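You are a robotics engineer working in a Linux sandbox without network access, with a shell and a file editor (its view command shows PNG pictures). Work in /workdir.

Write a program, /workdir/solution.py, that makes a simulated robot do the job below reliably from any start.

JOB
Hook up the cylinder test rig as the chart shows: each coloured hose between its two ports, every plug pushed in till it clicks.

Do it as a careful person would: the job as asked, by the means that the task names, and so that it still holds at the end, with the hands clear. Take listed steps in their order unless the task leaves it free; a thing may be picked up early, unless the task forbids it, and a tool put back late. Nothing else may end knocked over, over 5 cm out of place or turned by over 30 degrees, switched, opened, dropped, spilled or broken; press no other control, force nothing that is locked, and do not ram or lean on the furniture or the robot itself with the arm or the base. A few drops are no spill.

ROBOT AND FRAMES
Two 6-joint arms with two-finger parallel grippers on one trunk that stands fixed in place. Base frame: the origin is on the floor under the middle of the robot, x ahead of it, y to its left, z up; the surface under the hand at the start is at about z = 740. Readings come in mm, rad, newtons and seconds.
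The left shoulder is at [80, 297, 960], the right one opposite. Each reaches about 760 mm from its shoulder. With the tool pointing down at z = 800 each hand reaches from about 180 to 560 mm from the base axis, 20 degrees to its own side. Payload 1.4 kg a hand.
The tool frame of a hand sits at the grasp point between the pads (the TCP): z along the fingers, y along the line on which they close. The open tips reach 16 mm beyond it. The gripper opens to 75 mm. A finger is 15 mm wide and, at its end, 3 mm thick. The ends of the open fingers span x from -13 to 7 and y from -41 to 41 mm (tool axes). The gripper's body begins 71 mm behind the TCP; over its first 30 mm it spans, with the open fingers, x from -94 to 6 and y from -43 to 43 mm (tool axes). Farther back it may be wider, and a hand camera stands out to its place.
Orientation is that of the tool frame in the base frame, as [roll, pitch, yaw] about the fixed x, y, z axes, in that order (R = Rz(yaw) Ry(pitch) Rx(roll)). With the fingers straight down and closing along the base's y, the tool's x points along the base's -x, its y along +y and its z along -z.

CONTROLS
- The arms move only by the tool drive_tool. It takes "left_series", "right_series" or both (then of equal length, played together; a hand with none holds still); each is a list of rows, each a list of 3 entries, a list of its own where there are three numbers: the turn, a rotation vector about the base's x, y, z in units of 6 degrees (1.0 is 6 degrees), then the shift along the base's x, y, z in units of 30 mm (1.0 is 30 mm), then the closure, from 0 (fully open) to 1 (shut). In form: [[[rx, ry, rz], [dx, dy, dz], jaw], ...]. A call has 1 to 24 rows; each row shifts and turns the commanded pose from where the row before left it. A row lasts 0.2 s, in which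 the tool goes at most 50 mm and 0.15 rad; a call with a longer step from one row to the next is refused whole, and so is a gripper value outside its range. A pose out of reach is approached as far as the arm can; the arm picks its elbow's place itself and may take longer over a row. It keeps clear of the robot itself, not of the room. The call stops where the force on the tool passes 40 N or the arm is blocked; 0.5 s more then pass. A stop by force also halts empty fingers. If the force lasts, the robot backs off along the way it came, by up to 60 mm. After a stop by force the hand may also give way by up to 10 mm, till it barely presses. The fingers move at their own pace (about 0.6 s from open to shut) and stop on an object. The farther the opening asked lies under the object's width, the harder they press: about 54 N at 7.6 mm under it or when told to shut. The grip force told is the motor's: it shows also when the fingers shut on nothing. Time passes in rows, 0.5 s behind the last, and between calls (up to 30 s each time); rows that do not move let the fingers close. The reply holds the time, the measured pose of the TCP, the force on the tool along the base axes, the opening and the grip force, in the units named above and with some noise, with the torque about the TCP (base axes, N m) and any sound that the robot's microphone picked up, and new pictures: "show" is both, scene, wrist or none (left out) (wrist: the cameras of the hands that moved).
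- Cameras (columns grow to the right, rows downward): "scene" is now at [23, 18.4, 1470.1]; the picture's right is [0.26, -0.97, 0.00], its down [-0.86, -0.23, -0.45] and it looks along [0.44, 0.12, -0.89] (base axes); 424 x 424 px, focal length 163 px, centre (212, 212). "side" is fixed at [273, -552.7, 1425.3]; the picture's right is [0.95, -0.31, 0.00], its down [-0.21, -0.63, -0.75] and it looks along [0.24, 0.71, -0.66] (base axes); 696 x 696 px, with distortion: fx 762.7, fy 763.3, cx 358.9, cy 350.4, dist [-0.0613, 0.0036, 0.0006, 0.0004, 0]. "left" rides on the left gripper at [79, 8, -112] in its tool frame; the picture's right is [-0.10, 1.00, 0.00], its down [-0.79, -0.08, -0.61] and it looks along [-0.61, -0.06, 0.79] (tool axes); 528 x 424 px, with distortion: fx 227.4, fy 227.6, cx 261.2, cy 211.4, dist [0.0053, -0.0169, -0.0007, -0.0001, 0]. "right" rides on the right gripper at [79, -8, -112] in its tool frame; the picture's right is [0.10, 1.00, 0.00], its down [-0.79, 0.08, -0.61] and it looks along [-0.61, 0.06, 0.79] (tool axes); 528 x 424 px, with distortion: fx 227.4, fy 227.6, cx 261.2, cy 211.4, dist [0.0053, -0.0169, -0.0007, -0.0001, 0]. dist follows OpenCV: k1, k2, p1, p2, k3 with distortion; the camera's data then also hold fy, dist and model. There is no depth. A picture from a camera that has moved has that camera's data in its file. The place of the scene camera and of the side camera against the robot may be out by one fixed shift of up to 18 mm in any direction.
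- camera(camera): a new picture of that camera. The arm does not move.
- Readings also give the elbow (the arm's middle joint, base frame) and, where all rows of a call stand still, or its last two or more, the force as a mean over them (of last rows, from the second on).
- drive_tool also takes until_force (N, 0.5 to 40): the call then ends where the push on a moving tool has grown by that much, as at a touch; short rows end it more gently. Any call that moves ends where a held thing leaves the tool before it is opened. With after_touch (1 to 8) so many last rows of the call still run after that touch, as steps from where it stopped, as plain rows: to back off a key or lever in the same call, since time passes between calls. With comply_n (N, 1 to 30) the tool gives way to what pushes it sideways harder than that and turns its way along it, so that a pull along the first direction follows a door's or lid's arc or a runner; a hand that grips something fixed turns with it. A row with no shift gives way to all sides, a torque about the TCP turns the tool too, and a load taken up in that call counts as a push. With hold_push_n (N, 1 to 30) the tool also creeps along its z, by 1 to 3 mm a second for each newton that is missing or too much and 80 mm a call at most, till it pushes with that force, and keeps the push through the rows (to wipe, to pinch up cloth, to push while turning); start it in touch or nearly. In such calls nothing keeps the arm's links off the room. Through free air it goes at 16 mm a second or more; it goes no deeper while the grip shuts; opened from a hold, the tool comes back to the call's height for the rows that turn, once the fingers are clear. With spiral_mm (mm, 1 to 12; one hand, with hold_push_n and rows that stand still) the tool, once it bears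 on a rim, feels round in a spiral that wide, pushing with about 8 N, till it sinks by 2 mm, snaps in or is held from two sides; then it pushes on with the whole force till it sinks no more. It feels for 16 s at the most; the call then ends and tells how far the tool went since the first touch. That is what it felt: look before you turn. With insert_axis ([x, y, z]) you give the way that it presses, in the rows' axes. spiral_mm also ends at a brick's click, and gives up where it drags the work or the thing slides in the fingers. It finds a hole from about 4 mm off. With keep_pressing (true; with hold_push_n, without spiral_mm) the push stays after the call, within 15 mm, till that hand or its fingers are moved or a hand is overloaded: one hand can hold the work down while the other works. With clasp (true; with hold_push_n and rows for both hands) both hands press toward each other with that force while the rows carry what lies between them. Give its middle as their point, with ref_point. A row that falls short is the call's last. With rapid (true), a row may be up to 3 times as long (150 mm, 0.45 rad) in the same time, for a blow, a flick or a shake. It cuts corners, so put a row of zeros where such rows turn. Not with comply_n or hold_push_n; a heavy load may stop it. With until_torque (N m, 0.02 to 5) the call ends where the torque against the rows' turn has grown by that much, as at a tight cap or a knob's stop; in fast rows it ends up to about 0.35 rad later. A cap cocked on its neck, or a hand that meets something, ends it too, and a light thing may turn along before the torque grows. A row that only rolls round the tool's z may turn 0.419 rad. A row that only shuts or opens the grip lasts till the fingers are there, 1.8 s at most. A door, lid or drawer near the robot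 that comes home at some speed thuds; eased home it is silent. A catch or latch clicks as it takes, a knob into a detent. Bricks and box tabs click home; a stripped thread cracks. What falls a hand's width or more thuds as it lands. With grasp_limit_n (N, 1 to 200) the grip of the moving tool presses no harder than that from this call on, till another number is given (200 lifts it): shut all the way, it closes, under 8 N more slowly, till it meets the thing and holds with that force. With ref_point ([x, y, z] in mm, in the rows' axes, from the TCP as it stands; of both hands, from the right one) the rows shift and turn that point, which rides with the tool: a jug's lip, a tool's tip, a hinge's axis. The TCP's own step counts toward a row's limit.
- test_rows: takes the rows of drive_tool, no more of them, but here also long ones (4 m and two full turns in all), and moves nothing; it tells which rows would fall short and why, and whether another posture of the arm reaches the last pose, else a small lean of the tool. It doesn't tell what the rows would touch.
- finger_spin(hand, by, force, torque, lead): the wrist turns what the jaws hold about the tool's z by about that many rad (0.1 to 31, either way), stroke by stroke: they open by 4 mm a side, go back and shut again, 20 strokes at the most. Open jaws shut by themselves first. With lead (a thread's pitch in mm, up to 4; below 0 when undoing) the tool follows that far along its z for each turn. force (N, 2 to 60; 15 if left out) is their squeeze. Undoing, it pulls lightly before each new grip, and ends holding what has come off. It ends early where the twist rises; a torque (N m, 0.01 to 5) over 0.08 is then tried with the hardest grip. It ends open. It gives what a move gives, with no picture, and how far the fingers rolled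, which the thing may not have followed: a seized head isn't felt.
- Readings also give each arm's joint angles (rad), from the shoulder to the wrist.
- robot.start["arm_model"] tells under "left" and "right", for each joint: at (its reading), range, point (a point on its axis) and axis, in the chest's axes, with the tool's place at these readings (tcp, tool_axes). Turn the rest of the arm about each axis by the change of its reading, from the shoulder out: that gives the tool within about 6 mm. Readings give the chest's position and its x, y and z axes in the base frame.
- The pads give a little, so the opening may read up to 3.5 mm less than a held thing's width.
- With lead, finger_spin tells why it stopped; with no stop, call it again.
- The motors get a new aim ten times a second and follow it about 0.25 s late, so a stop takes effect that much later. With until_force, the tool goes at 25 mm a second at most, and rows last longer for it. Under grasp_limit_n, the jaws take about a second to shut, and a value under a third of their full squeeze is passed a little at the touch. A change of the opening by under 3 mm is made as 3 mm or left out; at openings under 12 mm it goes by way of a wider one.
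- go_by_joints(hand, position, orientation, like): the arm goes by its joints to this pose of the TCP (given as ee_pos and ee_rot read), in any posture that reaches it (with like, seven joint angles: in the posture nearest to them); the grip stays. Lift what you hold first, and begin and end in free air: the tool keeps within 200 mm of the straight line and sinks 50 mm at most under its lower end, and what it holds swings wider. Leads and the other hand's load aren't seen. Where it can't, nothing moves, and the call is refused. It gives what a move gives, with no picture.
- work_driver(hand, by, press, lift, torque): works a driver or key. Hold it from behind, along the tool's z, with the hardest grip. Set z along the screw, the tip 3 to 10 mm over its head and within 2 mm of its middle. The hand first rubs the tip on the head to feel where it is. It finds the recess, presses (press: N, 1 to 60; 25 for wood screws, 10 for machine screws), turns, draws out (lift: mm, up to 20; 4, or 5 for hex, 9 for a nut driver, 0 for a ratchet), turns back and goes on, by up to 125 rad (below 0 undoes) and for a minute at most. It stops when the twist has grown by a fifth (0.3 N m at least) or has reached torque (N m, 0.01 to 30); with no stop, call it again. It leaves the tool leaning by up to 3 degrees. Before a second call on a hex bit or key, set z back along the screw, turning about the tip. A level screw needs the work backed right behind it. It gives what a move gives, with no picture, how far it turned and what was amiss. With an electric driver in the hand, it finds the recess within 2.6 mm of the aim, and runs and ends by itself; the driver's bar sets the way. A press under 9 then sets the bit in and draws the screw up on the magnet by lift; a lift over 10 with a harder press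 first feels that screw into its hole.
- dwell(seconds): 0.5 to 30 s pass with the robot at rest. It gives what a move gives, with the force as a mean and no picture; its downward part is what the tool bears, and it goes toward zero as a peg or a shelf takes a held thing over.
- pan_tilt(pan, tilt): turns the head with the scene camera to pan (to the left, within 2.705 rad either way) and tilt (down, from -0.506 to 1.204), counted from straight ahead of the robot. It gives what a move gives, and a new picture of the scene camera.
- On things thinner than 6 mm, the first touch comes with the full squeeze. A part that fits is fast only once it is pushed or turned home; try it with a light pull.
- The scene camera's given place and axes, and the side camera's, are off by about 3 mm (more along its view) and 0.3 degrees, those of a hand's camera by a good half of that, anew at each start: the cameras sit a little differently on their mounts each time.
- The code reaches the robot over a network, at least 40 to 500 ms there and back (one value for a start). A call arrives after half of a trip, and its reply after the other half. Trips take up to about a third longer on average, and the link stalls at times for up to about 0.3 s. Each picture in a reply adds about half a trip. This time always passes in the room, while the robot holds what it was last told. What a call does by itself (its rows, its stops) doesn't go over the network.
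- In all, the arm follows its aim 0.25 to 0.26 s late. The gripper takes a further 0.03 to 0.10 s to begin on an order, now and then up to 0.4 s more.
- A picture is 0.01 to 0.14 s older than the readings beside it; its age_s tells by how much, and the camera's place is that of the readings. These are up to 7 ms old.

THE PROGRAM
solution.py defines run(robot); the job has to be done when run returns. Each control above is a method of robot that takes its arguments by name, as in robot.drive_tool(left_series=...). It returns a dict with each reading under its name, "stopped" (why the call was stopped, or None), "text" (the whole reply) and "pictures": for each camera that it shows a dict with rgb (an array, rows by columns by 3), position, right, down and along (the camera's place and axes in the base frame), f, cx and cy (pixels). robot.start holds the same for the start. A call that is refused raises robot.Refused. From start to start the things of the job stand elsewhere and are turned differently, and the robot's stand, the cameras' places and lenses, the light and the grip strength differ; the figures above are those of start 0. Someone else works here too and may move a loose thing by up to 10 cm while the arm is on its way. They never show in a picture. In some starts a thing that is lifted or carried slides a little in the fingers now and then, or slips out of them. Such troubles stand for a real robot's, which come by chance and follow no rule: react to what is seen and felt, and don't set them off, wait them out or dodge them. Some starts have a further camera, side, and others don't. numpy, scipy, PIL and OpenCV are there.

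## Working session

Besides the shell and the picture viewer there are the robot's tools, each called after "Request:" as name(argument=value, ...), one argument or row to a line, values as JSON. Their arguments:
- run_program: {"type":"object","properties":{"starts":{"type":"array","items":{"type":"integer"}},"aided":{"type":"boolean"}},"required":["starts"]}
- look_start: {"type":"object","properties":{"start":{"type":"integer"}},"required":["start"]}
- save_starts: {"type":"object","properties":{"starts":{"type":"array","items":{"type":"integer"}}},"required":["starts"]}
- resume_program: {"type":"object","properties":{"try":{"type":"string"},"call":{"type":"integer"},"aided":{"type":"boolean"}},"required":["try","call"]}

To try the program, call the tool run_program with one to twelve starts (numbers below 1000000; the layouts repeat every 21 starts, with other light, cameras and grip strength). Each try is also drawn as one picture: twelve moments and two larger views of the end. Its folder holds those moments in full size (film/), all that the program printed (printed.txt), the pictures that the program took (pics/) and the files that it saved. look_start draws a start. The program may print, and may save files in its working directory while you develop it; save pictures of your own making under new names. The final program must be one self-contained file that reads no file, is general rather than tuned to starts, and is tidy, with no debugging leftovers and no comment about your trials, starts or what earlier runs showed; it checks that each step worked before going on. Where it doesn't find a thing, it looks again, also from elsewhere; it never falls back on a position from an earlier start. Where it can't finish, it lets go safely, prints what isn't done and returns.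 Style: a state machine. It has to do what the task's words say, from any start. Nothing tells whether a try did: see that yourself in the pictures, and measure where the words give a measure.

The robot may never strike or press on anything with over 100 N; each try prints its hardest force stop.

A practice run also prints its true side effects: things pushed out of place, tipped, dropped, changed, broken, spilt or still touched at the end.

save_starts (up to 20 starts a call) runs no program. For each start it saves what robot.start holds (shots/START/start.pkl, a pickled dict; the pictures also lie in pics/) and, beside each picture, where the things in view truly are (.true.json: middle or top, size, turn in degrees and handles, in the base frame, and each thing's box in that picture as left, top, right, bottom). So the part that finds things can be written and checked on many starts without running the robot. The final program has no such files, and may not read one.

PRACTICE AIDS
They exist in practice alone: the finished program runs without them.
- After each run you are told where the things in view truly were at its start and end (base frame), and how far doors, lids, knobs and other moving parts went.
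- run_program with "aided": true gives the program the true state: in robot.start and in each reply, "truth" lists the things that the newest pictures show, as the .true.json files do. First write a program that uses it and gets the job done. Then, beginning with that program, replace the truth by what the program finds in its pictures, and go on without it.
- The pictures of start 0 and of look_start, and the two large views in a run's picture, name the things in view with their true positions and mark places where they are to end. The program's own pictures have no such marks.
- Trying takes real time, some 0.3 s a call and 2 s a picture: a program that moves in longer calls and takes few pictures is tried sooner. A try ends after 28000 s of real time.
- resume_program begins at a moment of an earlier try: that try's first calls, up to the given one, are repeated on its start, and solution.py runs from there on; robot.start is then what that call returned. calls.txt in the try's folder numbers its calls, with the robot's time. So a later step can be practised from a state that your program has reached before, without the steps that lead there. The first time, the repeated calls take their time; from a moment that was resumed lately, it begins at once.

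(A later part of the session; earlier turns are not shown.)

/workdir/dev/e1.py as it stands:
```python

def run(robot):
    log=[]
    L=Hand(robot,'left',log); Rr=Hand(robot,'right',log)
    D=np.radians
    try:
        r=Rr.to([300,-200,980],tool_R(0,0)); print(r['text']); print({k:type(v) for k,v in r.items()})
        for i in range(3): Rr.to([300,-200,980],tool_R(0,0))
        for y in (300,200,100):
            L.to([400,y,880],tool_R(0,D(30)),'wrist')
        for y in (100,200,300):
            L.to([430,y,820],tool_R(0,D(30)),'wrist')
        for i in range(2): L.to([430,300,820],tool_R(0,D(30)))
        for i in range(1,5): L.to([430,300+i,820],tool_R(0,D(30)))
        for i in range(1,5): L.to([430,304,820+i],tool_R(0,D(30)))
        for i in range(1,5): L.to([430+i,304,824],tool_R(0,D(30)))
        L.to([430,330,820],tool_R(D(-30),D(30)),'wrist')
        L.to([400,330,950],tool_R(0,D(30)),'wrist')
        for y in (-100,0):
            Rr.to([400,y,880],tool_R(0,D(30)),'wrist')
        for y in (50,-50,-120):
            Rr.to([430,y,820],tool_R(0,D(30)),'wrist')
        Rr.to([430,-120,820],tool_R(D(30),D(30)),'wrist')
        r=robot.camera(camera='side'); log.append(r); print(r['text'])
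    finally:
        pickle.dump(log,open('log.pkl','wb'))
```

```bash
cd /workdir/src && cat p1_geometry.py p2_rig.py
```

```text
"""Hooks up the cylinder test rig: four hoses, eight plugs, each pushed in till it snaps.

All planning is done in the bench frame, in mm: X points into the rig from the faces of its
blocks, Y to the left from port A, Z up from the table. A hand's pose is (x, y, z, yaw, pitch,
roll): its heading, how far the fingers point ahead, and how far it leans to its right.
"""
import pickle  # dev
from dataclasses import dataclass

import cv2
import numpy as np
from scipy.sparse import coo_matrix
from scipy.sparse.csgraph import dijkstra
from scipy.spatial import cKDTree
from scipy.spatial.transform import Rotation

DEG = np.pi / 180
UP = np.array([0.0, 0.0, 1.0])
LOG = []  # dev


def say(*a):  # dev
    with open('out.txt', 'a') as f, np.printoptions(precision=1, suppress=True, linewidth=200):  # dev
        print(*a, file=f)  # dev
def deg(p): return np.r_[p[:3], np.array(p[3:]) / DEG]  # dev


class Failed(Exception):
    """A step did not work out."""


# ---------------------------------------------------------------- geometry

def turn(vector):
    """The matrix of a rotation vector."""
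    return Rotation.from_rotvec(vector).as_matrix()


def turn_of(matrix):
    """The rotation vector of a matrix."""
    return Rotation.from_matrix(matrix).as_rotvec()


def skew(v):
    return np.array([[0, -v[2], v[1]], [v[2], 0, -v[0]], [-v[1], v[0], 0]])


def norm(v):
    return np.linalg.norm(v, axis=-1)


def wrap(angle):
    return (angle + np.pi) % (2 * np.pi) - np.pi


def heading(yaw):
    return np.stack([np.cos(yaw), np.sin(yaw), 0 * yaw], -1)


def yaw_of(v):
    return np.arctan2(v[..., 1], v[..., 0])


def ramp(x, low, high):
    return np.clip((x - low) / (high - low), 0, 1)


def pose(x, y, z, yaw=0, pitch=30, roll=0):
    """A hand's pose from angles in degrees."""
    return np.array([x, y, z, yaw * DEG, pitch * DEG, roll * DEG])


def raised(hand_pose, by):
    """The pose moved up along the lean of the hand."""
    return hand_pose + np.r_[by * turn(hand_pose[5] * heading(hand_pose[3]))[:, 2], 0, 0, 0]


def tool_axes(poses):
    """The tool frames of hand poses."""
    angles = np.asarray(poses)[..., [3, 5, 4]] * [1, 1, -1]
    return Rotation.from_euler('ZXY', angles).as_matrix() * [-1, 1, -1]


def pose_of(position, axes):
    yaw, roll, dip = Rotation.from_matrix(axes * [-1, 1, -1]).as_euler('ZXY')
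    return np.r_[position, yaw, -dip, roll]


def resample(line, step):
    """Points at equal distances along a polyline."""
    run = np.r_[0, np.cumsum(norm(np.diff(line, axis=0)))]
    at = np.linspace(0, run[-1], max(2, int(run[-1] / step) + 1))
    return np.stack([np.interp(at, run, column) for column in line.T], 1)


def sample(image, pixels):
    """The image's values between its pixels."""
    flat = pixels.reshape(-1, 2).astype(np.float32)
    count = len(flat)
    flat = np.vstack([flat, np.zeros((512 - count % 512, 2), np.float32)]).reshape(-1, 512, 2)
    values = cv2.remap(image, flat[..., 0], flat[..., 1], cv2.INTER_LINEAR, borderMode=cv2.BORDER_REPLICATE)
    return values.reshape(-1, *image.shape[2:])[:count].reshape(pixels.shape[:-1] + image.shape[2:])


def peak_offset(values, index):
    """Where between its neighbours the peak of each row lies, in steps."""
    rows = np.arange(len(index))
    before, peak, after = (values[rows, index + k] for k in (-1, 0, 1))
    return np.clip(0.5 * (before - after) / np.minimum(before - 2 * peak + after, -1e-6), -1, 1)


class Lens:
    """A camera's projection with its distortion."""

    def __init__(self, picture):
        self.focal = np.array([picture['f'], picture.get('fy', picture['f'])], float)
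        self.centre = np.array([picture['cx'], picture['cy']], float)
        self.dist = np.array(picture.get('dist', [0] * 5), float)

    def _warp(self, x, y):
        k1, k2, p1, p2, k3 = self.dist
        r2 = np.minimum(x * x + y * y, 3.0)
        gain = 1 + r2 * (k1 + r2 * (k2 + r2 * k3))
        return np.stack([x * gain + 2 * p1 * x * y + p2 * (r2 + 2 * x * x),
                         y * gain + p1 * (r2 + 2 * y * y) + 2 * p2 * x * y], -1)

    def pixels(self, points):
        depth = np.maximum(points[..., 2], 1e-3)
        return self._warp(points[..., 0] / depth, points[..., 1] / depth) * self.focal + self.centre

    def rays(self, pixels):
        warped = (np.asarray(pixels, float) - self.centre) / self.focal
        flat = warped.copy()
        for _ in range(12):
            flat = flat + warped - self._warp(flat[..., 0], flat[..., 1])
        return np.concatenate([flat, np.ones_like(flat[..., :1])], -1)


class Chain:
    """The kinematics of one arm in the base frame, for one posture or many at once."""
    JOINTS = [0, 1, 3, 4, 5, 6]

    def __init__(self, model, chest):
        self.home = np.array(model['at'])[self.JOINTS]
        self.limits = np.array(model['range'])[self.JOINTS]
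        self.points = np.array(model['point'])[self.JOINTS] + chest
        self.axes = np.array(model['axis'])[self.JOINTS]
        self.axes /= norm(self.axes)[:, None]
        self.tcp = np.array(model['tcp']) + chest
        self.tool = Rotation.from_matrix(np.array(model['tool_axes']).T).as_matrix()
        self.length = norm(np.diff(self.points[1:4], axis=0)).sum()

    def forward(self, q):
        """The TCP, the tool's axes, the Jacobian and the points of the joints."""
        frame, shift = np.eye(3), np.zeros(q.shape[:-1] + (3,))
        points, axes = [], []
        for i, (point, axis) in enumerate(zip(self.points, self.axes)):
            points.append(frame @ point + shift)
            axes.append(frame @ axis + 0 * shift)
            angle, k = (q[..., i] - self.home[i])[..., None, None], skew(axis)
            frame = frame @ (np.eye(3) + np.sin(angle) * k + (1 - np.cos(angle)) * (k @ k))
            shift = points[-1] - frame @ point
        tcp, points, axes = frame @ self.tcp + shift, np.stack(points, -2), np.stack(axes, -2)
        jacobian = np.concatenate([np.cross(axes, tcp[..., None, :] - points), axes], -1).swapaxes(-1, -2)
        return tcp, frame @ self.tool, jacobian, points

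    def inverse(self, tcp, tool):
        """The posture with the elbow up for these tool poses, and by how much it misses them."""
        swing = yaw_of(tcp - 150 * tool[..., 2] - 44 * tool[..., 0] - self.points[0])
        yaw = yaw_of(np.cross(tool[..., 1], UP))
        swing_home, yaw_home = yaw_of(self.points[3] - self.points[0]), yaw_of(np.cross(self.tool[:, 1], UP))
        q = np.zeros(tcp.shape[:-1] + (6,)) + [0, 0.7, 1.6, 0.6, 1.57, 0]
        q[..., 0] = self.home[0] + (swing - swing_home) * np.sign(self.axes[0, 2])
        q[..., 5] = self.home[5] + (wrap(yaw - swing) - yaw_home + swing_home) * np.sign(self.axes[5, 2])
        scale = np.array([1, 1, 1, 200, 200, 200])
        for _ in range(20):
            at, axes, jacobian, _ = self.forward(q)
            miss = np.concatenate([tcp - at, turn_of(tool @ axes.swapaxes(-1, -2))], -1) * scale
            if np.abs(miss).max() < 0.02:
                break
            jacobian = jacobian * scale[:, None]
            across = jacobian.swapaxes(-1, -2)
            step = np.linalg.solve(across @ jacobian + 25 * np.eye(6), across @ miss[..., None])[..., 0]
            q = q + step / np.maximum(1, 2 * np.abs(step).max(-1, keepdims=True))
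        return q, norm(miss)


# ---------------------------------------------------------------- the rig, and a camera's place before it

PORT_Y = {'AIR': 263.0, 'IN': 183.0, 'OUT': 128.0, 'P': 48.0, 'A': 0.0, 'B': -48.0, '1': -128.0, '2': -228.0}
PORT_X, PORT_Z = -11.2, 40.0
PORTS = {name: np.array([PORT_X, y, PORT_Z]) for name, y in PORT_Y.items()}
PORT_ROW = np.array(list(PORTS.values()))
BLOCKS = np.array([[[-6.5, -282, 0], [83, 299.5, 6]],       # plate
                   [[0, 244, 6], [44, 282.5, 72]],          # supply
                   [[0, 108.5, 6], [50, 202.5, 72]],        # regulator
                   [[0, -69.5, 6], [40.5, 69.5, 72]],       # valve
                   [[0, -142, 6], [56, -114, 72]],          # the cylinder's two ends
                   [[0, -242, 6], [56, -214, 72]]])
ROUND_PARTS = np.array([[[4, -215, 12], [52, -141, 68]],    # barrel
                        [[5, 112, 73], [45, 195, 120]],     # gauge and knob
                        [[3, 12, 73], [38, 66, 96]]])       # solenoid


class View:
    """A hand camera's picture, with the camera's place and axes in the bench frame."""

    def __init__(self, rgb, lens, place, axes, free):
        self.rgb, self.lens, self.place, self.axes = rgb.astype(np.float32), lens, place, axes
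        self.soft = cv2.GaussianBlur(np.sqrt(self.rgb + 4) / 4, (0, 0), 0.6)
        self.free = free    # 1 where the hand itself hides nothing
        self.colours = colour_maps(self.rgb)

    def pixels(self, points):
        return self.lens.pixels((points - self.place) @ self.axes)

    def rays(self, pixels):
        return self.lens.rays(pixels) @ self.axes.T

    def shows(self, points):
        """1 for points that are in the picture and not behind the hand."""
        local = (points - self.place) @ self.axes
        ahead = (local[..., 2] > 30) & (np.abs(local[..., :2]).max(-1) < 1.35 * local[..., 2])
        return ahead * sample(self.free, self.lens.pixels(local))


def rig_edges(eye):
    """Points on the edges of the rig's blocks that are seen from this place, and their directions."""
    points, directions = [], []
    for box in BLOCKS:
        for a in range(3):
            i, j = (a + 1) % 3, (a + 2) % 3
            for end_i, end_j in ((0, 0), (0, 1), (1, 0), (1, 1)):
                low, high = sorted([(eye[i] - box[end_i, i]) * (2 * end_i - 1),
                                    (eye[j] - box[end_j, j]) * (2 * end_j - 1)])
                if high < 8 or -4 < low < 25:
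                    continue
                along = np.arange(box[0, a] + 3, box[1, a] - 2.9, 10 if box[1, a] - box[0, a] > 300 else 5)
                edge = np.zeros((len(along), 3))
                edge[:, a], edge[:, i], edge[:, j] = along, box[end_i, i], box[end_j, j]
                points.append(edge)
                directions.append(np.tile(np.eye(3)[a], (len(along), 1)))
    points, directions = np.vstack(points), np.vstack(directions)
    sight = np.where(np.abs(eye - points) < 1e-6, 1e-6, eye - points)
    seen = np.ones(len(points), bool)
    for box in np.vstack([BLOCKS, ROUND_PARTS]):
        t0, t1 = (box[0] + 0.5 - points) / sight, (box[1] - 0.5 - points) / sight
        seen &= np.maximum(np.minimum(t0, t1).max(1), 0) >= np.maximum(t0, t1).min(1)
    return points[seen], directions[seen]


def edge_normals(view, points, directions):
    pixels = view.pixels(points)
    along = view.pixels(points + directions) - pixels
    return pixels, along[:, ::-1] * [1, -1] / (norm(along)[:, None] + 1e-9), norm(along)


def find_rig_edges(view, reach):
    """Edge points of the rig, the pixels at which they are found, and the edges' normals there."""
    points, directions = rig_edges(view.place)
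    pixels, normals, lengths = edge_normals(view, points, directions)
    steps = np.arange(-reach - 1, reach + 1.01, 0.5)
    across = pixels[:, None] + steps[:, None] * normals[:, None]
    profile = sum(sample(view.soft, across + k * normals[:, None, ::-1] * [1, -1]) for k in (-1.5, 0, 1.5)) / 3
    contrast, steps = norm(profile[:, 4:] - profile[:, :-4]), steps[2:-2]
    best = (contrast * np.exp(-0.5 * (steps / reach) ** 2)).argmax(1)
    inner = np.clip(best, 1, len(steps) - 2)
    found = pixels + (steps[inner] + 0.5 * peak_offset(contrast, inner))[:, None] * normals
    good = ((best == inner) & (contrast[np.arange(len(best)), inner] > 0.12) & (lengths > 0.15)
            & (view.shows(points) > 0.99) & (sample(view.free, found) > 0.99))
    return points[good], found[good], normals[good]


def circle(count):
    angles = np.arange(count) * 2 * np.pi / count
    return np.c_[np.cos(angles), np.sin(angles)]


def find_port(view, port, reach):
    """The pixel of the middle of a port's hole, if it shows within reach (mm) of where it is expected."""
    if not view.shows(port):
        return None
    cell, rim = 0.5, 16
    grid = np.arange(-int(reach / cell) - rim, int(reach / cell) + rim + 1) * cell
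    pixels = view.pixels(port + np.stack(np.broadcast_arrays(0, grid[None, :], grid[:, None]), -1))
    patch = sample(view.rgb, pixels) + 12
    brass = cv2.GaussianBlur(2 * np.log(patch[..., 0]) - np.log(patch[..., 2]), (0, 0), 1.0)
    ring = [np.roll(brass, shift, (0, 1)) for shift in np.round(circle(12) * 5.3 / cell).astype(int)]
    score = (np.sort(ring, 0)[:4].mean(0) - cv2.GaussianBlur(brass, (0, 0), 2.0))[rim:-rim, rim:-rim]
    if score.max() < 0.3:
        return None
    middle = np.array(np.unravel_index(score.argmax(), score.shape))[::-1] + float(rim)
    spokes, radii = circle(24), np.arange(1.5, 5.6, 0.25) / cell
    shine, model = 1.5 * patch[..., 0] - 0.5 * patch[..., 2], np.c_[spokes, np.ones(24)]
    for _ in range(3):
        profile, dark = sample(shine, middle + radii[:, None] * spokes[:, None]), sample(shine, middle + 1.5 * spokes).mean()
        rise = profile[:, -5:].max(1) - dark
        edge = radii[-1] - np.clip((profile - dark) / np.maximum(rise, 1)[:, None], 0, 1).sum(1) * (radii[1] - radii[0])
        weights = (rise > 10) * 1.0
        for _ in range(3):
            fit = np.linalg.lstsq(model * weights[:, None], edge * weights, rcond=None)[0]
            weights = (rise > 10) / (1 + ((model @ fit - edge) * cell / 0.3) ** 2)
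        middle += np.clip(fit[:2], -3, 3)
    hidden = sample(sample(view.free, pixels), middle + spokes * 3.5 / cell).min() < 0.5
    if hidden or not 2.4 < fit[2] * cell < 4.4 or weights.sum() < 14:
        return None
    return sample(pixels.astype(np.float32), middle).astype(float)


def track_rig(view, certainty, stages):
    """Moves the view's camera till the rig's edges and ports fit the picture.

    certainty is the inverse covariance of where the camera is thought to be; each stage tells how far to
    search for edges (pixels) and ports (mm). Gives what the picture alone tells of the camera's pose, the
    number of edge points that fit, and the number of ports that do.
    """
    place, axes = view.place, view.axes
    for edge_reach, port_reach in stages:
        points, pixels, normals = find_rig_edges(view, edge_reach)
        edges = len(points)
        for port in PORT_ROW:
            hole = find_port(view, port, port_reach)
            if hole is not None:
                points, pixels = np.vstack([points, port, port]), np.vstack([pixels, hole, hole])
                normals = np.vstack([normals, np.eye(2)])
        is_edge = np.arange(len(points)) < edges
        noise, outlier = np.where(is_edge, 1.0, 0.15), np.where(is_edge, 0.6 * edge_reach, 2.5 * port_reach)
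        for _ in range(6):
            at = view.pixels(points)
            miss = ((at - pixels) * normals).sum(1) / noise
            slope = np.stack([((view.pixels(points + 0.1 * e) - at) * normals).sum(1) / 0.1 for e in np.eye(3)], 1)
            slope = np.c_[-slope, np.cross(slope, points - view.place)] / noise[:, None]
            weights = 1 / (1 + (miss / outlier) ** 2) ** 2
            told = slope.T @ (slope * weights[:, None])
            moved = np.r_[view.place - place, turn_of(view.axes @ axes.T)]
            step = -np.linalg.solve(told + certainty, slope.T @ (weights * miss) + certainty @ moved)
            view.place, view.axes = view.place + step[:3], turn(step[3:]) @ view.axes
    return told, weights[:edges].sum(), int((weights[edges:].reshape(-1, 2).min(1) > 0.3).sum())


def port_spots(rgb):
    """The pixels that look most like dark holes in brass rings."""
    warmth = np.log((rgb[..., 0] + 12) / (rgb[..., 2] + 12))
    brass = np.log(rgb[..., 0] + 12) + warmth
    score = np.zeros(brass.shape, np.float32)
    for radius in (1.6, 2.1, 2.8, 3.6, 4.6, 6.0):
        bright, warm = (cv2.GaussianBlur(m, (0, 0), 0.3 * radius) for m in (brass, warmth))
        around = []
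        for dx, dy in circle(8) * [1.5 * radius, 1.35 * radius]:
            shift = np.float32([[1, 0, dx], [0, 1, dy]])
            around.append(np.minimum(
                cv2.warpAffine(bright, shift, brass.shape[::-1], borderMode=cv2.BORDER_REPLICATE) - bright,
                2 * cv2.warpAffine(warm, shift, brass.shape[::-1]) - 0.4))
        score = np.maximum(score, np.min(around, 0))
    rows, columns = np.nonzero((score > 0.22) & (score == cv2.dilate(score, np.ones((7, 7)))))
    return np.c_[columns, rows][np.argsort(-score[rows, columns])[:16]]


def locate_rig(view):
    """Places a view of which only the height and the tilt are roughly known; tells whether the rig was found."""
    place, axes = view.place, view.axes
    spots = port_spots(view.rgb)
    rays = view.rays(spots)
    rays = rays[rays[:, 2] < -0.05]
    level = place + rays * (PORT_Z - place[2]) / rays[:, 2:]
    paint = cv2.blur(view.rgb, (3, 3)) + 10
    valve = np.array([[0, y, z] for y in (-60, -24, 24, 60) for z in (20, 45, 62)])
    supply = np.array([[0, y, z] for y in (249, 277) for z in (18, 66)])
    guesses = []
    for left, span in ((a, a - b) for a in level for b in level if a[1] - b[1] > 0.8 * norm(a - b)):
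        for first, second in ((a, b) for a in range(8) for b in range(a + 1, min(a + 4, 8))):
            scale = norm(PORT_ROW[first] - PORT_ROW[second]) / norm(span)
            if not 0.7 < scale < 1.4:
                continue
            swing = turn(np.arctan2(span[0], span[1]) * UP)
            view.place, view.axes = PORT_ROW[first] + swing @ (place - left) * scale, swing @ axes
            matches = np.exp(-(norm(view.pixels(PORT_ROW)[:, None] - spots).min(1) / 6) ** 2).sum()
            if matches > 2.4:
                blue, red = sample(paint, view.pixels(valve)), sample(paint, view.pixels(supply))
                looks = 2 * (blue[:, 2] > 1.4 * blue[:, 0]).mean() + (red[:, 0] > 1.8 * red[:, 1]).mean()
                guesses.append((matches + looks, view.place, view.axes))
    if not guesses:
        return False
    _, view.place, view.axes = max(guesses, key=lambda guess: guess[0])
    loose = np.diag([30.0 ** -2] * 3 + [0.1 ** -2] * 3)
    track_rig(view, loose, ((12, 12), (8, 8), (5, 4)))

    # The ports lie in one line, so the tilt about that line has to come from the blocks' edges.
    arm, axes, edges, guesses = view.place - PORTS['A'], view.axes, rig_edges(view.place), []
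    for tilt in np.arange(-14, 14.1, 0.4) * DEG:
        view.place, view.axes = PORTS['A'] + turn([0, tilt, 0]) @ arm, turn([0, tilt, 0]) @ axes
        pixels, normals, _ = edge_normals(view, *edges)
        contrast = norm(sample(view.soft, pixels + 1.2 * normals) - sample(view.soft, pixels - 1.2 * normals))
        shown = view.shows(edges[0]) > 0.99
        likely = np.exp(-0.5 * ((view.place[2] - place[2]) / 35) ** 2)
        guesses.append((likely * np.minimum(contrast, 0.7)[shown].sum() / (shown.sum() + 20), view.place, view.axes))
    _, view.place, view.axes = max(guesses, key=lambda guess: guess[0])
    track_rig(view, loose, ((3, 3), (2, 2)))
    return True
```

```bash
cd /workdir/src && cat p3_hoses.py p4_arm.py e1.py
```

```text
# ---------------------------------------------------------------- hoses and plugs in the pictures

def colour_maps(rgb):
    """For each hose colour, how much each pixel looks like it; the wood of the table sets the white balance."""
    level = np.log(cv2.GaussianBlur(rgb, (0, 0), 0.6) + 4)
    rg, gb = level[..., 0] - level[..., 1], level[..., 1] - level[..., 2]
    wood = (rg > 0.03) & (rg < 0.4) & (gb > 0.2) & (gb < 0.6) & (rgb[..., 0] > 80)
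    if wood.sum() > 5000:
        rg = rg + np.clip(0.23 - np.median(rg[wood]), -0.1, 0.2)
        gb = gb + np.clip(0.40 - np.median(gb[wood]), -0.15, 0.15)
    lit = ramp(rgb.max(2), 12, 24)
    return {'red': lit * ramp(rg, 0.5, 0.8) * ramp(gb, 0.9, 0.7),
            'yellow': lit * ramp(rg, -0.1, 0.0) * ramp(gb, 0.58, 0.85) * ramp(rg - 0.12 * gb, 0.27, 0.19),
            'green': lit * ramp(rg, 0.05, -0.3) * ramp(gb, 0.22, 0.35),
            'blue': lit * ramp(gb, 0.1, -0.2) * ramp(gb - 0.7 * rg, -0.07, -0.15)}


# ---------------------------------------------------------------- the arms

# Outlines in the tool frame: one finger (y counted outward from its pad) and the gripper's body.
FINGER = np.array([(7, 0, 13), (7, 3, 13), (-5, 0, 16), (-5, 3, 16), (-15, 0, 9), (-28, 0, -14), (-50, 0, -45),
                   (6, 0, -66), (6, 24.5, -62), (6, 23, -51), (6, 15, -36), (6, 23, -71), (6, 5, -86)], float)
BODY = np.array([(6, side * y, z) for side in (-1, 1)
                 for y, z in ((43, -63), (43, -80), (37, -92), (20, -103), (20, -112))], float)
FULL_OPENING = 75.0
TABLE_Z = 740.0


class Arm:
    """One arm, moved in the bench frame.

    Its readings are off by some degrees, so every picture that shows the rig also refines a calibration:
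    six joint offsets, the rig's place and yaw in the base frame, and the camera's shift and turn on the hand.
    """
    SPREAD = np.r_[np.array([0.5, 0.8, 0.8, 3, 3, 4]) * DEG, 200, 200, 1, 3 * DEG, 2.5, 2, 2.5, [0.15 * DEG] * 3]
    SCATTER = np.diag(np.r_[[0.8] * 3, [0.2 * DEG] * 3] ** 2)
    STIFFNESS = np.array([280, 420, 420, 18, 14, 14]) * 1000.0    # of the joints, N mm per rad

    def __init__(self, robot, name):
        self.robot, self.name, self.side = robot, name, 1 if name == 'left' else -1
        self.chain = Chain(robot.start['arm_model'][name], np.array(robot.start['chest position']))
        self.forget()
        self.read(robot.start)
        self.start_over()
        self.opening = FULL_OPENING
        picture = robot.start['pictures'][name]
        camera = Rotation.from_matrix(np.array([picture[k] for k in ('right', 'down', 'along')]).T).as_matrix()
        _, tcp, tool = self.reading
        self.lens, self.mount_axes = Lens(picture), tool.T @ camera
        self.mount = tool.T @ (np.array(picture['position']) - tcp)

    # -- where the hand is

    def forget(self):
        self.guess = np.r_[np.zeros(6), 490, 0, TABLE_Z, np.zeros(7)]
        self.fit, self.covariance, self.sightings = self.guess.copy(), np.diag(self.SPREAD ** 2), []

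    def read(self, reply):
        name = self.name
        self.reading = (np.array(reply[name + '_joint angles'])[Chain.JOINTS], np.array(reply[name + '_ee_pos']),
                        Rotation.from_euler('xyz', reply[name + '_ee_rot']).as_matrix())
        self.force = np.array(reply.get(name + '_mean force', reply[name + '_wrist_force']))
        self.width, self.reply = reply[name + '_width'], reply

    def start_over(self):
        """Takes the measured pose as the commanded one, as the robot does after a stop."""
        self.command, self.trim, self.goal = self.reading[1:], np.zeros(6), self.pose()

    def tool(self, reading=None):
        """The TCP, the tool's axes and the Jacobian in the bench frame."""
        q, read_tcp, read_axes = reading or self.reading
        plain_tcp, plain_axes, _, _ = self.chain.forward(q)
        tcp, axes, jacobian, _ = self.chain.forward(q + self.fit[:6])
        back = turn(-self.fit[9] * UP)
        return (back @ (read_tcp + tcp - plain_tcp - self.fit[6:9]), back @ axes @ plain_axes.T @ read_axes,
                np.vstack([back @ jacobian[:3], back @ jacobian[3:]]))

    def pose(self):
        return pose_of(*self.tool()[:2])

    def camera(self, reading=None):
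        """The camera's place and axes in the bench frame, and how they change with the calibration."""
        tcp, axes, jacobian = self.tool(reading)
        lever = axes @ (self.mount + self.fit[10:13])
        slope = np.zeros((6, 16))
        slope[:3, :6], slope[3:, :6] = jacobian[:3] - skew(lever) @ jacobian[3:], jacobian[3:]
        slope[:3, 6:9], slope[:3, 9], slope[5, 9] = -turn(-self.fit[9] * UP), np.cross(tcp + lever, UP), -1
        slope[:3, 10:13] = slope[3:, 13:16] = axes
        return tcp + lever, axes @ turn(self.fit[13:16]) @ self.mount_axes, slope

    def calibrate(self):
        for _ in range(3):
            normal = np.diag(self.SPREAD ** -2)
            pull = normal @ (self.fit - self.guess)
            for reading, seen_place, seen_axes, weight in self.sightings:
                place, axes, slope = self.camera(reading)
                miss = np.r_[place - seen_place, turn_of(axes @ seen_axes.T)]
                if len(self.sightings) > 3:
                    weight = weight / (1 + miss @ weight @ miss / 25)
                normal, pull = normal + slope.T @ weight @ slope, pull + slope.T @ weight @ miss
            self.covariance = np.linalg.inv(normal)
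            self.fit = self.fit - self.covariance @ pull

    def free_of_hand(self, shape):
        hidden = np.zeros(shape, np.uint8)
        finger = FINGER + [0, self.width / 2, 0]
        for part in (BODY, finger, finger * [1, -1, 1]):
            pixels = self.lens.pixels((part - self.mount - self.fit[10:13]) @ self.mount_axes)
            cv2.fillConvexPoly(hidden, cv2.convexHull(np.round(pixels).astype(np.int32)), 1)
        hidden = cv2.dilate(hidden, np.ones((7, 7), np.uint8))
        hidden[:2] = hidden[-2:] = hidden[:, :2] = hidden[:, -2:] = 1
        return (1 - hidden).astype(np.float32)

    def look(self):
        """Takes a picture and, where it shows the rig, corrects the camera's place by it."""
        self.send(self.rest(2), show='wrist')
        rgb = self.reply['pictures'][self.name]['rgb']
        place, axes, slope = self.camera()
        view = View(rgb, self.lens, place, axes, self.free_of_hand(rgb.shape[:2]))
        if not self.sightings and not locate_rig(view):
            raise Failed('the rig is not in sight')
        certainty = np.linalg.inv(slope @ self.covariance @ slope.T + 4 * self.SCATTER)
        stages = ((5, 8), (3, 4), (2, 2), (2, 2)) if self.sightings else ((2, 2),)
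        told, view.edges, view.ports = track_rig(view, certainty, stages)
        say('  view', self.name, 'ports', view.ports, 'edges %d' % view.edges, 'innov', view.place - place, turn_of(view.axes @ axes.T) / DEG)  # dev
        if view.ports >= 2 or view.edges > 60:
            weight = np.linalg.inv(np.linalg.inv(told / 4 + 1e-6 * np.eye(6)) + self.SCATTER)
            self.sightings.append((self.reading, view.place, view.axes, weight))
            self.calibrate()
        else:
            view.place, view.axes = place, axes
        view.tool = view.axes @ self.mount_axes.T @ turn(-self.fit[13:16])
        view.tcp = view.place - view.tool @ (self.mount + self.fit[10:13])
        self.reply['view'] = dict(h=self.name, place=view.place, axes=view.axes, tcp=view.tcp, tool=view.tool, fit=self.fit.copy(), told=told, ports=view.ports, edges=view.edges)  # dev
        return view

    # -- moving

    def joints(self, poses):
        """The joint readings at which the hand is at these poses, and by how much it would miss them."""
        swing = turn(self.fit[9] * UP)
        q, miss = self.chain.inverse(poses[..., :3] @ swing.T + self.fit[6:9], swing @ tool_axes(poses))
        return q - self.fit[:6], miss

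    def rest(self, count):
        return [[[0, 0, 0], [0, 0, 0], 1 - self.opening / FULL_OPENING]] * count

    def rows(self, postures):
        """Rows that lead the command through these postures."""
        rows = []
        for tcp, axes in zip(*self.chain.forward(np.atleast_2d(postures))[:2]):
            tcp, axes = tcp + self.trim[:3], turn(self.trim[3:]) @ axes
            shift, swing = tcp - self.command[0], turn_of(axes @ self.command[1].T)
            count = int(max(norm(shift) / 49, norm(swing) / 0.147)) + 1
            rows += [[list(swing / count / (6 * DEG)), list(shift / count / 30), 1 - self.opening / FULL_OPENING]] * count
            self.command = tcp, axes
        return rows

    def send(self, rows, show='none'):
        for first in range(0, len(rows), 24):
            self.read(self.robot.drive_tool(**{self.name + '_series': rows[first:first + 24]}, show=show))
            LOG.append(self.reply)  # dev
            if self.reply['stopped'] or 'out of reach' in self.reply['text']:
                say('  SHORT', self.reply['stopped'], [l for l in self.reply['text'].split('\n') if 'reach' in l])  # dev
                self.start_over()
                raise Failed(f'the {self.name} arm was held up')

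    def move(self, *poses, step=35):
        """Moves in straight lines through the poses, by at most step mm in a row."""
        path = []
        for target in poses:
            change = target - self.goal
            count = int(max(norm(change[:3]) / step, norm(change[3:]) * 300 / step)) + 1
            path += [self.goal + change * (k + 1) / count for k in range(count)]
            self.goal = np.array(target)
        self.send(self.rows(self.joints(np.array(path))[0]) + self.rest(1))
        say(self.name, 'move', deg(self.goal), 'err', deg(self.pose() - self.goal), 'F', self.force, 'w', self.width)  # dev

    def settle(self, within=0.7, tries=3):
        """Trims the command till the hand rests at its goal."""
        for _ in range(tries):
            tcp, axes, _ = self.tool()
            miss = np.r_[self.goal[:3] - tcp, turn_of(tool_axes(self.goal) @ axes.T)]
            if norm(miss[:3]) < within and norm(miss[3:]) < DEG:
                break
            self.trim = self.trim + miss * [0.8, 0.8, 0.8, 0.5, 0.5, 0.5]
            self.move(self.goal)


def run(robot):
    arms=[Arm(robot,'left'),Arm(robot,'right')]
    def park(a):
        a.move(pose(280-a.fit[6],480*a.side-a.fit[7],210,0,15))
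    try:
        park(arms[1])
        for a in arms:
            k=a.side
            a.move(pose(-170,110*k,165)); a.look(); a.goal=a.pose()
            for P in (pose(-120,-50*k,120,20*k,25),pose(-120,180*k,100,-30*k,35),pose(-190,220*k,190,0,-5),pose(-190,60*k,190,0,-5),pose(-150,100*k,110,-60*k,30),pose(-120,60*k,70,-90*k,30),
                      pose(-150,100*k,70,-115*k,30,-15*k),pose(-100,60*k,90,0,30,-20*k),pose(-120,0,70,55*k,30),pose(-90,130*k,60,30*k,30),pose(-80,50*k,60,0,30)):
                try: a.move(P); a.look()
                except Failed: pass
            P=a.goal.copy(); P[2]=200; a.move(P); park(a); say(a.fit[:6]/DEG,a.fit[6:9],a.fit[9]/DEG,a.fit[10:13])
    finally:
        pickle.dump([robot.start]+LOG,open('log.pkl','wb'))
```

```bash
cd /workdir/dev && cat plug.py x0.py e6.py t6.py m.py tr.py
```

```text
COLOURS=('red','yellow','green','blue')
SLEEVE_R, SLEEVE_H = 7.5, 11.0
def ramp(x,a,b): return np.clip((x-a)/(b-a),0,1)
def colour_maps(img):
    lg=np.log(cv2.GaussianBlur(img,(0,0),0.6)+4); a=lg[...,0]-lg[...,1]; b=lg[...,1]-lg[...,2]
    wood=(a>0.03)&(a<0.4)&(b>0.2)&(b<0.6)&(img[...,0]>80)
    if wood.sum()>5000: a=a+np.clip(0.23-np.median(a[wood]),-.1,.2); b=b+np.clip(0.40-np.median(b[wood]),-.15,.15)
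    lit=ramp(img.max(2),12,24)
    return {'red':ramp(a,0.5,0.8)*ramp(b,0.9,0.7)*lit,'green':ramp(a,0.05,-0.3)*ramp(b,0.22,0.35)*lit,
            'blue':ramp(b,0.1,-0.2)*ramp(b-0.7*a,-0.07,-0.15)*lit,'yellow':ramp(a,-0.1,0.0)*ramp(b,0.58,0.85)*ramp(a-0.12*b,0.27,0.19)*lit}
def axis_frame(yaw,pitch=0.0):
    cy,sy,cp,sp=np.cos(yaw),np.sin(yaw),np.cos(pitch),np.sin(pitch)
    return np.array([[cy*cp,-sy,-cy*sp],[sy*cp,cy,-sy*sp],[sp,0,cp]])
_a=np.arange(36)*np.pi/18
def rims(): return np.array([[x,SLEEVE_R*np.cos(t),SLEEVE_R*np.sin(t)] for x in (-SLEEVE_H,SLEEVE_H) for t in _a])
def project(v,P): return v.cam.px((P-v.c)@v.R)
def outline(v,s,n=64):
    """points of the sleeve's silhouette in the plug's frame, their pixels and outward normals"""
    L=rims(); uv=project(v,s[:3]+L@axis_frame(s[3],s[4]).T)
    h=cv2.convexHull(uv.astype(np.float32),returnPoints=False).ravel(); h=np.r_[h,h[0]]
    t=np.r_[0,np.cumsum(np.linalg.norm(np.diff(uv[h],axis=0),axis=1))]; g=(np.arange(n)+.5)*t[-1]/n
    it=lambda A,g:np.stack([np.interp(g%t[-1],t,A[h,k]) for k in range(A.shape[1])],1)
    u=it(uv,g); d=it(uv,g+0.5)-it(uv,g-0.5); nn=d[:,::-1]*[1,-1]/np.linalg.norm(d,axis=1)[:,None]
    if ((u-u.mean(0))*nn).sum()<0: nn=-nn
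    return it(L,g),u,nn
def plug_scores(v,m,C,yaw):
    """how well plugs at centres C with these yaws explain the colour map m"""
    d=np.c_[np.cos(yaw),np.sin(yaw),0*yaw]; e=C-v.c; e/=np.linalg.norm(e,axis=1)[:,None]
    s=np.cross(d,e); s/=np.linalg.norm(s,axis=1)[:,None]; cosv=np.abs((d*e).sum(1)); cap=SLEEVE_R*cosv/np.sqrt(1-cosv**2)
    def mean(al,la,ext):
        al=np.array(al,float); P=C[:,None]+(al[None]+ext*np.sign(al)[None]*cap[:,None])[...,None]*d[:,None]+np.array(la)[None,:,None]*s[:,None]
        uv=project(v,P); f=sample(v.free,uv)
        return (sample(m,uv)*f).sum(1),f.sum(1)
    a,n=mean([-8,-8,-8,0,0,0,8,8,8],[-5,0,5]*3,0); a2,n2=mean([-8,8],[0,0],0.7); inside=(a+a2)/(n+n2+.5)
    a,n=mean([-9,0,9]*2,[-10.5]*3+[10.5]*3,0); side=a/(n+.5)
    a,n=mean([15,15,15,21,27],[-5,0,5,0,0],1); front=(a+.3)/(n+1)
    a,n=mean([-15,-15,-22,-22],[-7,7,-7.5,7.5],0.7); neck=a/(n+.5)
    a,n=mean([-26,-31,-36,-42],[0]*4,0); hose=(a+.3)/(n+1)
    return inside-0.7*side-0.5*front-0.5*neck+0.4*hose
def find_plugs(v,colour,z=7.5):
    m=v.maps[colour]; dt=cv2.distanceTransform(cv2.morphologyEx((m*v.free>0.5).astype(np.uint8),cv2.MORPH_CLOSE,np.ones((3,3))),cv2.DIST_L2,5)
    y,x=np.nonzero((dt>=1.9)&(dt==cv2.dilate(dt,np.ones((5,5)))))
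    if not len(x): return []
    r=v.cam.ray(np.c_[x,y])@v.R.T; t=(z-v.c[2])/np.minimum(r[:,2],-1e-3); C=v.c+r*t[:,None]; size=dt[y,x]*t/v.cam.f[0]
    ok=(size>4.5)&(size<14)&(t<520)&(C[:,0]>-400)&(np.abs(C[:,1])<480)&((C[:,0]<-8)|(np.abs(C[:,1])>290)&(C[:,0]<60))
    C=C[ok][np.argsort(-size[ok])]; out=[]; done=[]
    sh=np.array([[i,j,0] for i in (-6,-3,0,3,6) for j in (-6,-3,0,3,6)]); ya=np.arange(36)*np.pi/18
    for c in C:
        if any(np.linalg.norm(c-o)<8 for o in done): continue
        done.append(c); CC=np.repeat(c+sh,36,0); Y=np.tile(ya,25); sc=plug_scores(v,m,CC,Y); k=sc.argmax()
        g=np.array([[i,j,0,a] for i in (-1.5,0,1.5) for j in (-1.5,0,1.5) for a in (-.09,0,.09)])+np.r_[CC[k],Y[k]]
        sc=plug_scores(v,m,g[:,:3],g[:,3]); k=sc.argmax()
        if sc[k]>0.6: out.append((sc[k],np.r_[g[k],0]))
    out.sort(key=lambda o:-o[0])
    return [o for i,o in enumerate(out) if all(np.linalg.norm(o[1][:3]-p[1][:3])>14 for p in out[:i])]
def sleeve_edges(v,colour,s,reach):
    L,u,n=outline(v,s); t=np.arange(-reach-2,reach+2.01,0.5); g=u[:,None]+t[None,:,None]*n[:,None]
    pr=sample(v.soft,g); m=sample(v.maps[colour],g)
    gr=np.linalg.norm(pr[:,6:-2]-pr[:,2:-6],axis=2); dm=m[:,:-8]-m[:,8:]; t=t[4:-4]
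    k=(gr*np.clip(dm,0,0.6)*np.exp(-0.5*(t/reach)**2)).argmax(1); i=np.arange(len(k))
    for _ in range(2):
        k=np.clip(k,1,len(t)-2); k=k+np.argmax([gr[i,k-1],gr[i,k],gr[i,k+1]],0)-1
    k=np.clip(k,1,len(t)-2); a,b,d=gr[i,k-1],gr[i,k],gr[i,k+1]
    off=t[k]+0.5*np.clip(0.5*(a-d)/np.minimum(a-2*b+d,-1e-6),-1,1)
    ok=(dm[i,k]>0.35)&(b>0.1)
    return L[ok],(u+off[:,None]*n)[ok],n[ok]
def fit_plug(views,colour,s,sig,reaches=(4,3,2,2)):
    s0=s.copy(); W=np.diag(np.array(sig,float)**-2.0); steps=np.diag([.1,.1,.1,.005,.005])
    for reach in reaches:
        E=[(v,)+sleeve_edges(v,colour,s,reach) for v in views]
        def res(s): return np.concatenate([((project(v,s[:3]+L@axis_frame(s[3],s[4]).T)-u)*n).sum(1) for v,L,u,n in E])
        for _ in range(3):
            r=res(s); J=np.stack([(res(s+d)-r)/d.sum() for d in steps],1); w=1/(1+(r/(0.4*reach))**2)**2
            s=s-np.linalg.solve(J.T@(J*w[:,None])+W,J.T@(w*r)+W@(s-s0))
    return s,w.sum()/64/len(views),r
def prepare(v):
    v.maps=colour_maps(v.img); v.soft=cv2.GaussianBlur(np.sqrt(v.img+4)/4,(0,0),0.6); return v

def truth(robot,col):
    r=robot.camera(camera='side')
    return [np.r_[t['centre'],t['yaw'],t['tilt']] for t in r['truth'] if t['name']==col+' hose plug']
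def calib(A):
    k=A.side; y=np.array([0,0])
    A.go(PO(-170,130*k,160),look=True); A.goal=A.pose()
    for P in (PO(-120,-50*k,120,20*k,25),PO(-120,180*k,100,-30*k,35),PO(-200,100*k,200,-10*k,10)): A.go(P,look=True)
    say(np.degrees(A.x[:6]),A.x[6:9],A.x[10:13])
def grasp(A,col,c,yaw,pitch=30):
    s=np.r_[c[0],c[1],7.5,D(yaw),0]; A.jaw=0.5
    def at(z): return PO(*(s[:2]-12*axis_frame(s[3])[:2,0]),z,np.degrees(s[3]),pitch)
    A.go(at(120))
    for z in (70,35):
        v=prepare(A.go(at(z),look=True))
        c=[o for sc,o in find_plugs(v,col) if np.linalg.norm(o[:2]-s[:2])<40]
        if c:
            o,q,_=fit_plug([v],col,c[0],[8,8,1.5,.2,.03]); o[3]=s[3]+(o[3]-s[3]+np.pi)%(2*np.pi)-np.pi; say('   plug',o[:3],np.degrees(o[3:]),q); s=o
    A.go(at(30)); A.trim(); A.go(at(19),step=10); A.jaw=1; A.drive(A.still(3)); A.bias*=0; say('   grip',A.w)
    return s

KJ=np.array([280,420,420,18,14,14.])*1000
def run(robot):
    st0=pickle.load(open('/workdir/runs/005_start0/log.pkl','rb'))[0]
    now=robot.start; robot.start=st0
    L=Arm(robot,'left'); L.read(now); L.jaw=1
    Q=Arm(robot,'right'); Q.read(now); Q.x0[6:9]=Q.x[6:9]=490,96,740; Q.cp,Q.cR=Q.rp.copy(),Q.rR.copy(); Q.goal=Q.pose()
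    L.x,L.obs,L.cp,L.cR,L.bias,L.goal=pickle.load(open('/workdir/runs/005_start0/state.pkl','rb')); L.calibrate()
    T=tool_R(0,D(30)); tip=T.T@[37,-0.5,-8.2]
    def rep(tag):
        p,R=L.tool(); P=L.pose(); qc,_=L.kin.ik(L.cp-L.bias[:3],rv(-L.bias[3:])@L.cR,L.q,clip=False); J=L.kin.fk(L.q,True)[2]
        W=np.r_[L.r.get('left_mean force',L.F),np.array(L.r['left_ft_torque'])*1000]
        say(tag,'tip',p+R@tip,np.degrees(P[3:]),'F',W[:3],'dq',np.degrees(qc-L.q),'tau',-J.T@W/100,L.r['stopped'] or '',extra(L.r))
    def look():
        r=robot.camera(camera='left'); r.update({k:x for k,x in L.r.items() if k.startswith('left')}); LOG.append(r); v=L.view(r,False); say('   cam tip',v.tp+v.tR@tip,[(t['centre'],t['tilt']) for t in r['truth'] if t['name']=='green hose plug' and t['centre'][0]>400])
    def press(t,F,M=np.zeros(3),n=1):
        P=PO(*(t-T@tip),0); q,_=L.joints_for(P); J=L.kin.fk(q,True)[2]; F=np.array(F,float)
        q=q+J.T@np.r_[F,np.cross(T@tip,F)+M]/KJ; p,R=L.kin.fk(q); p=p+L.bias[:3]; R=rv(L.bias[3:])@R
        dp=p-L.cp; dr=logR(R@L.cR.T); m=max(n,int(np.ceil(max(np.linalg.norm(dp)/49,np.linalg.norm(dr)/0.147))))
        L.cp,L.cR=p,R; r=L.drive([[list(dr/m/D(6)),list(dp/m/30),1]]*m+L.still(2))
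        if r['stopped']: L.cp,L.cR=L.rp.copy(),L.rR.copy()
    try:
        L.go(PO(-52,-47,48.5,0)); L.trim(); v=L.go(L.goal,look=True); say('tp',v.tp); rep('start'); look()
        t=np.array([-14,-47.3,40.3])
        for x in (-11,-7,-5):
            t[0]=x; press(t,[0,0,0]); rep(x)
        look()
        for f in range(3,31,3):
            p,R=L.tool(); t[0]=(p+R@tip)[0]+2
            press(t,[f,0,0],n=2); rep('F%d'%f); look()
            if 'click' in L.r['text'] or L.r['stopped']: say(L.r['text']); break
        for f in (15,5,0,-3,-6):
            p,R=L.tool(); t[0]=(p+R@tip)[0]-2; press(t,[f,0,0],n=3); rep('F%d'%f)
            if f in (0,-6): look()
    finally:
        pickle.dump([robot.start]+LOG,open('log.pkl','wb')); pickle.dump((L.x,L.obs,L.cp,L.cR,L.bias,L.goal),open('state.pkl','wb'))
from lib0 import *
import lib0
np.set_printoptions(precision=1,suppress=True,linewidth=170)
def views(run):
    log=pickle.load(open(run+'/log.pkl','rb')); out=[]
    for r in log[1:]:
        if 'view' in r:
            h=r['view']['h']; v=View(); v.img=r['pictures'][h]['rgb'].astype(np.float32); v.cam,Rt,ct=mount(r,h); v.R=r['view']['R']; v.c=r['view']['c']
            v.tp=r['view']['tp']; v.tR=r['view']['tR']; v.r=r; v.h=h; v.w=r[h+'_width']
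            v.free=free_mask(v.cam,Rt,ct,r[h+'_width'],v.img.shape); out.append(prepare(v))
    return out
def crop(v,s,col=None,k=5,n=24):
    L,u,_=outline(v,s); x,y=np.clip(u.mean(0).astype(int),n,[528-n,424-n])
    im=cv2.resize(np.clip(v.img[y-n:y+n,x-n:x+n,::-1]*1.3,0,255).astype(np.uint8),None,fx=k,fy=k,interpolation=cv2.INTER_CUBIC)
    for p in list(u[::2])+list(project(v,s[:3]+np.outer([25,-21],axis_frame(s[3],s[4])[:,0]))): cv2.circle(im,tuple(int(a) for a in ((p-[x-n,y-n]+.5)*k-.5)*16),16,(255,255,255),-1,cv2.LINE_AA,4)
    return im[::-1,::-1].copy()
def grid(ims,cols,f='v.png'):
    ims=list(ims)
    while len(ims)%cols: ims.append(np.zeros_like(ims[0]))
    cv2.imwrite(f,np.vstack([np.hstack(ims[i:i+cols]) for i in range(0,len(ims),cols)]))
if __name__=='__main__':
    V=views('../runs/005_start0'); ims=[]
    for i,v in enumerate(V[:7]):
        for col in COLOURS:
            for sc,s in find_plugs(v,col):
                s2,q,r=fit_plug([v],col,s,[8,8,1.5,.2,.03])
                print(i,col,round(sc,2),s2[:3]+[490,96,0]+2*axis_frame(s2[3])[:,0],np.degrees(s[3]).round(),np.degrees(s2[3:]),round(q,2),'d',np.linalg.norm(s2[:3]-v.c).round()); ims.append(crop(v,s2,k=4,n=22))
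    grid(ims,9)
#!/usr/bin/env python3
# usage: m.py out cols scale [crop x0,y0,x1,y1|-] files...
import sys,cv2,numpy as np,os
out,cols,sc,crop=sys.argv[1],int(sys.argv[2]),float(sys.argv[3]),sys.argv[4]
ims=[]
for f in sys.argv[5:]:
    im=cv2.imread(f)
    if crop!='-':
        x0,y0,x1,y1=map(int,crop.split(',')); im=im[y0:y1,x0:x1]
    if 'left' in f or 'right' in f: im=im[::-1,::-1].copy()
    im=cv2.resize(im,None,fx=sc,fy=sc,interpolation=cv2.INTER_CUBIC if sc>1 else cv2.INTER_AREA)
    cv2.putText(im,os.path.basename(f)[:-4],(4,16),0,0.55,(0,255,255),2)
    ims.append(im)
h=max(i.shape[0] for i in ims); w=max(i.shape[1] for i in ims)
ims=[cv2.copyMakeBorder(i,0,h-i.shape[0],0,w-i.shape[1],0) for i in ims]
while len(ims)%cols: ims.append(np.zeros_like(ims[0]))
cv2.imwrite(out,np.vstack([np.hstack(ims[i:i+cols]) for i in range(0,len(ims),cols)]))
import json,glob
names=set()
for i in range(40):
    seen={}
    for f in glob.glob(f'shots/{i}/pics/*.true.json'):
        for t in json.load(open(f))['things']:
            names.add(t['name'])
            if 'hose plug' in t['name']:
                seen[(t['name'][0],tuple(int(v) for v in t['centre']))]=(t['yaw'])
    print(i,' '.join(f"{k[0]}{k[1][0]},{k[1][1]},{k[1][2]-740}/{int(v)}" for k,v in sorted(seen.items())))
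print(names)
```

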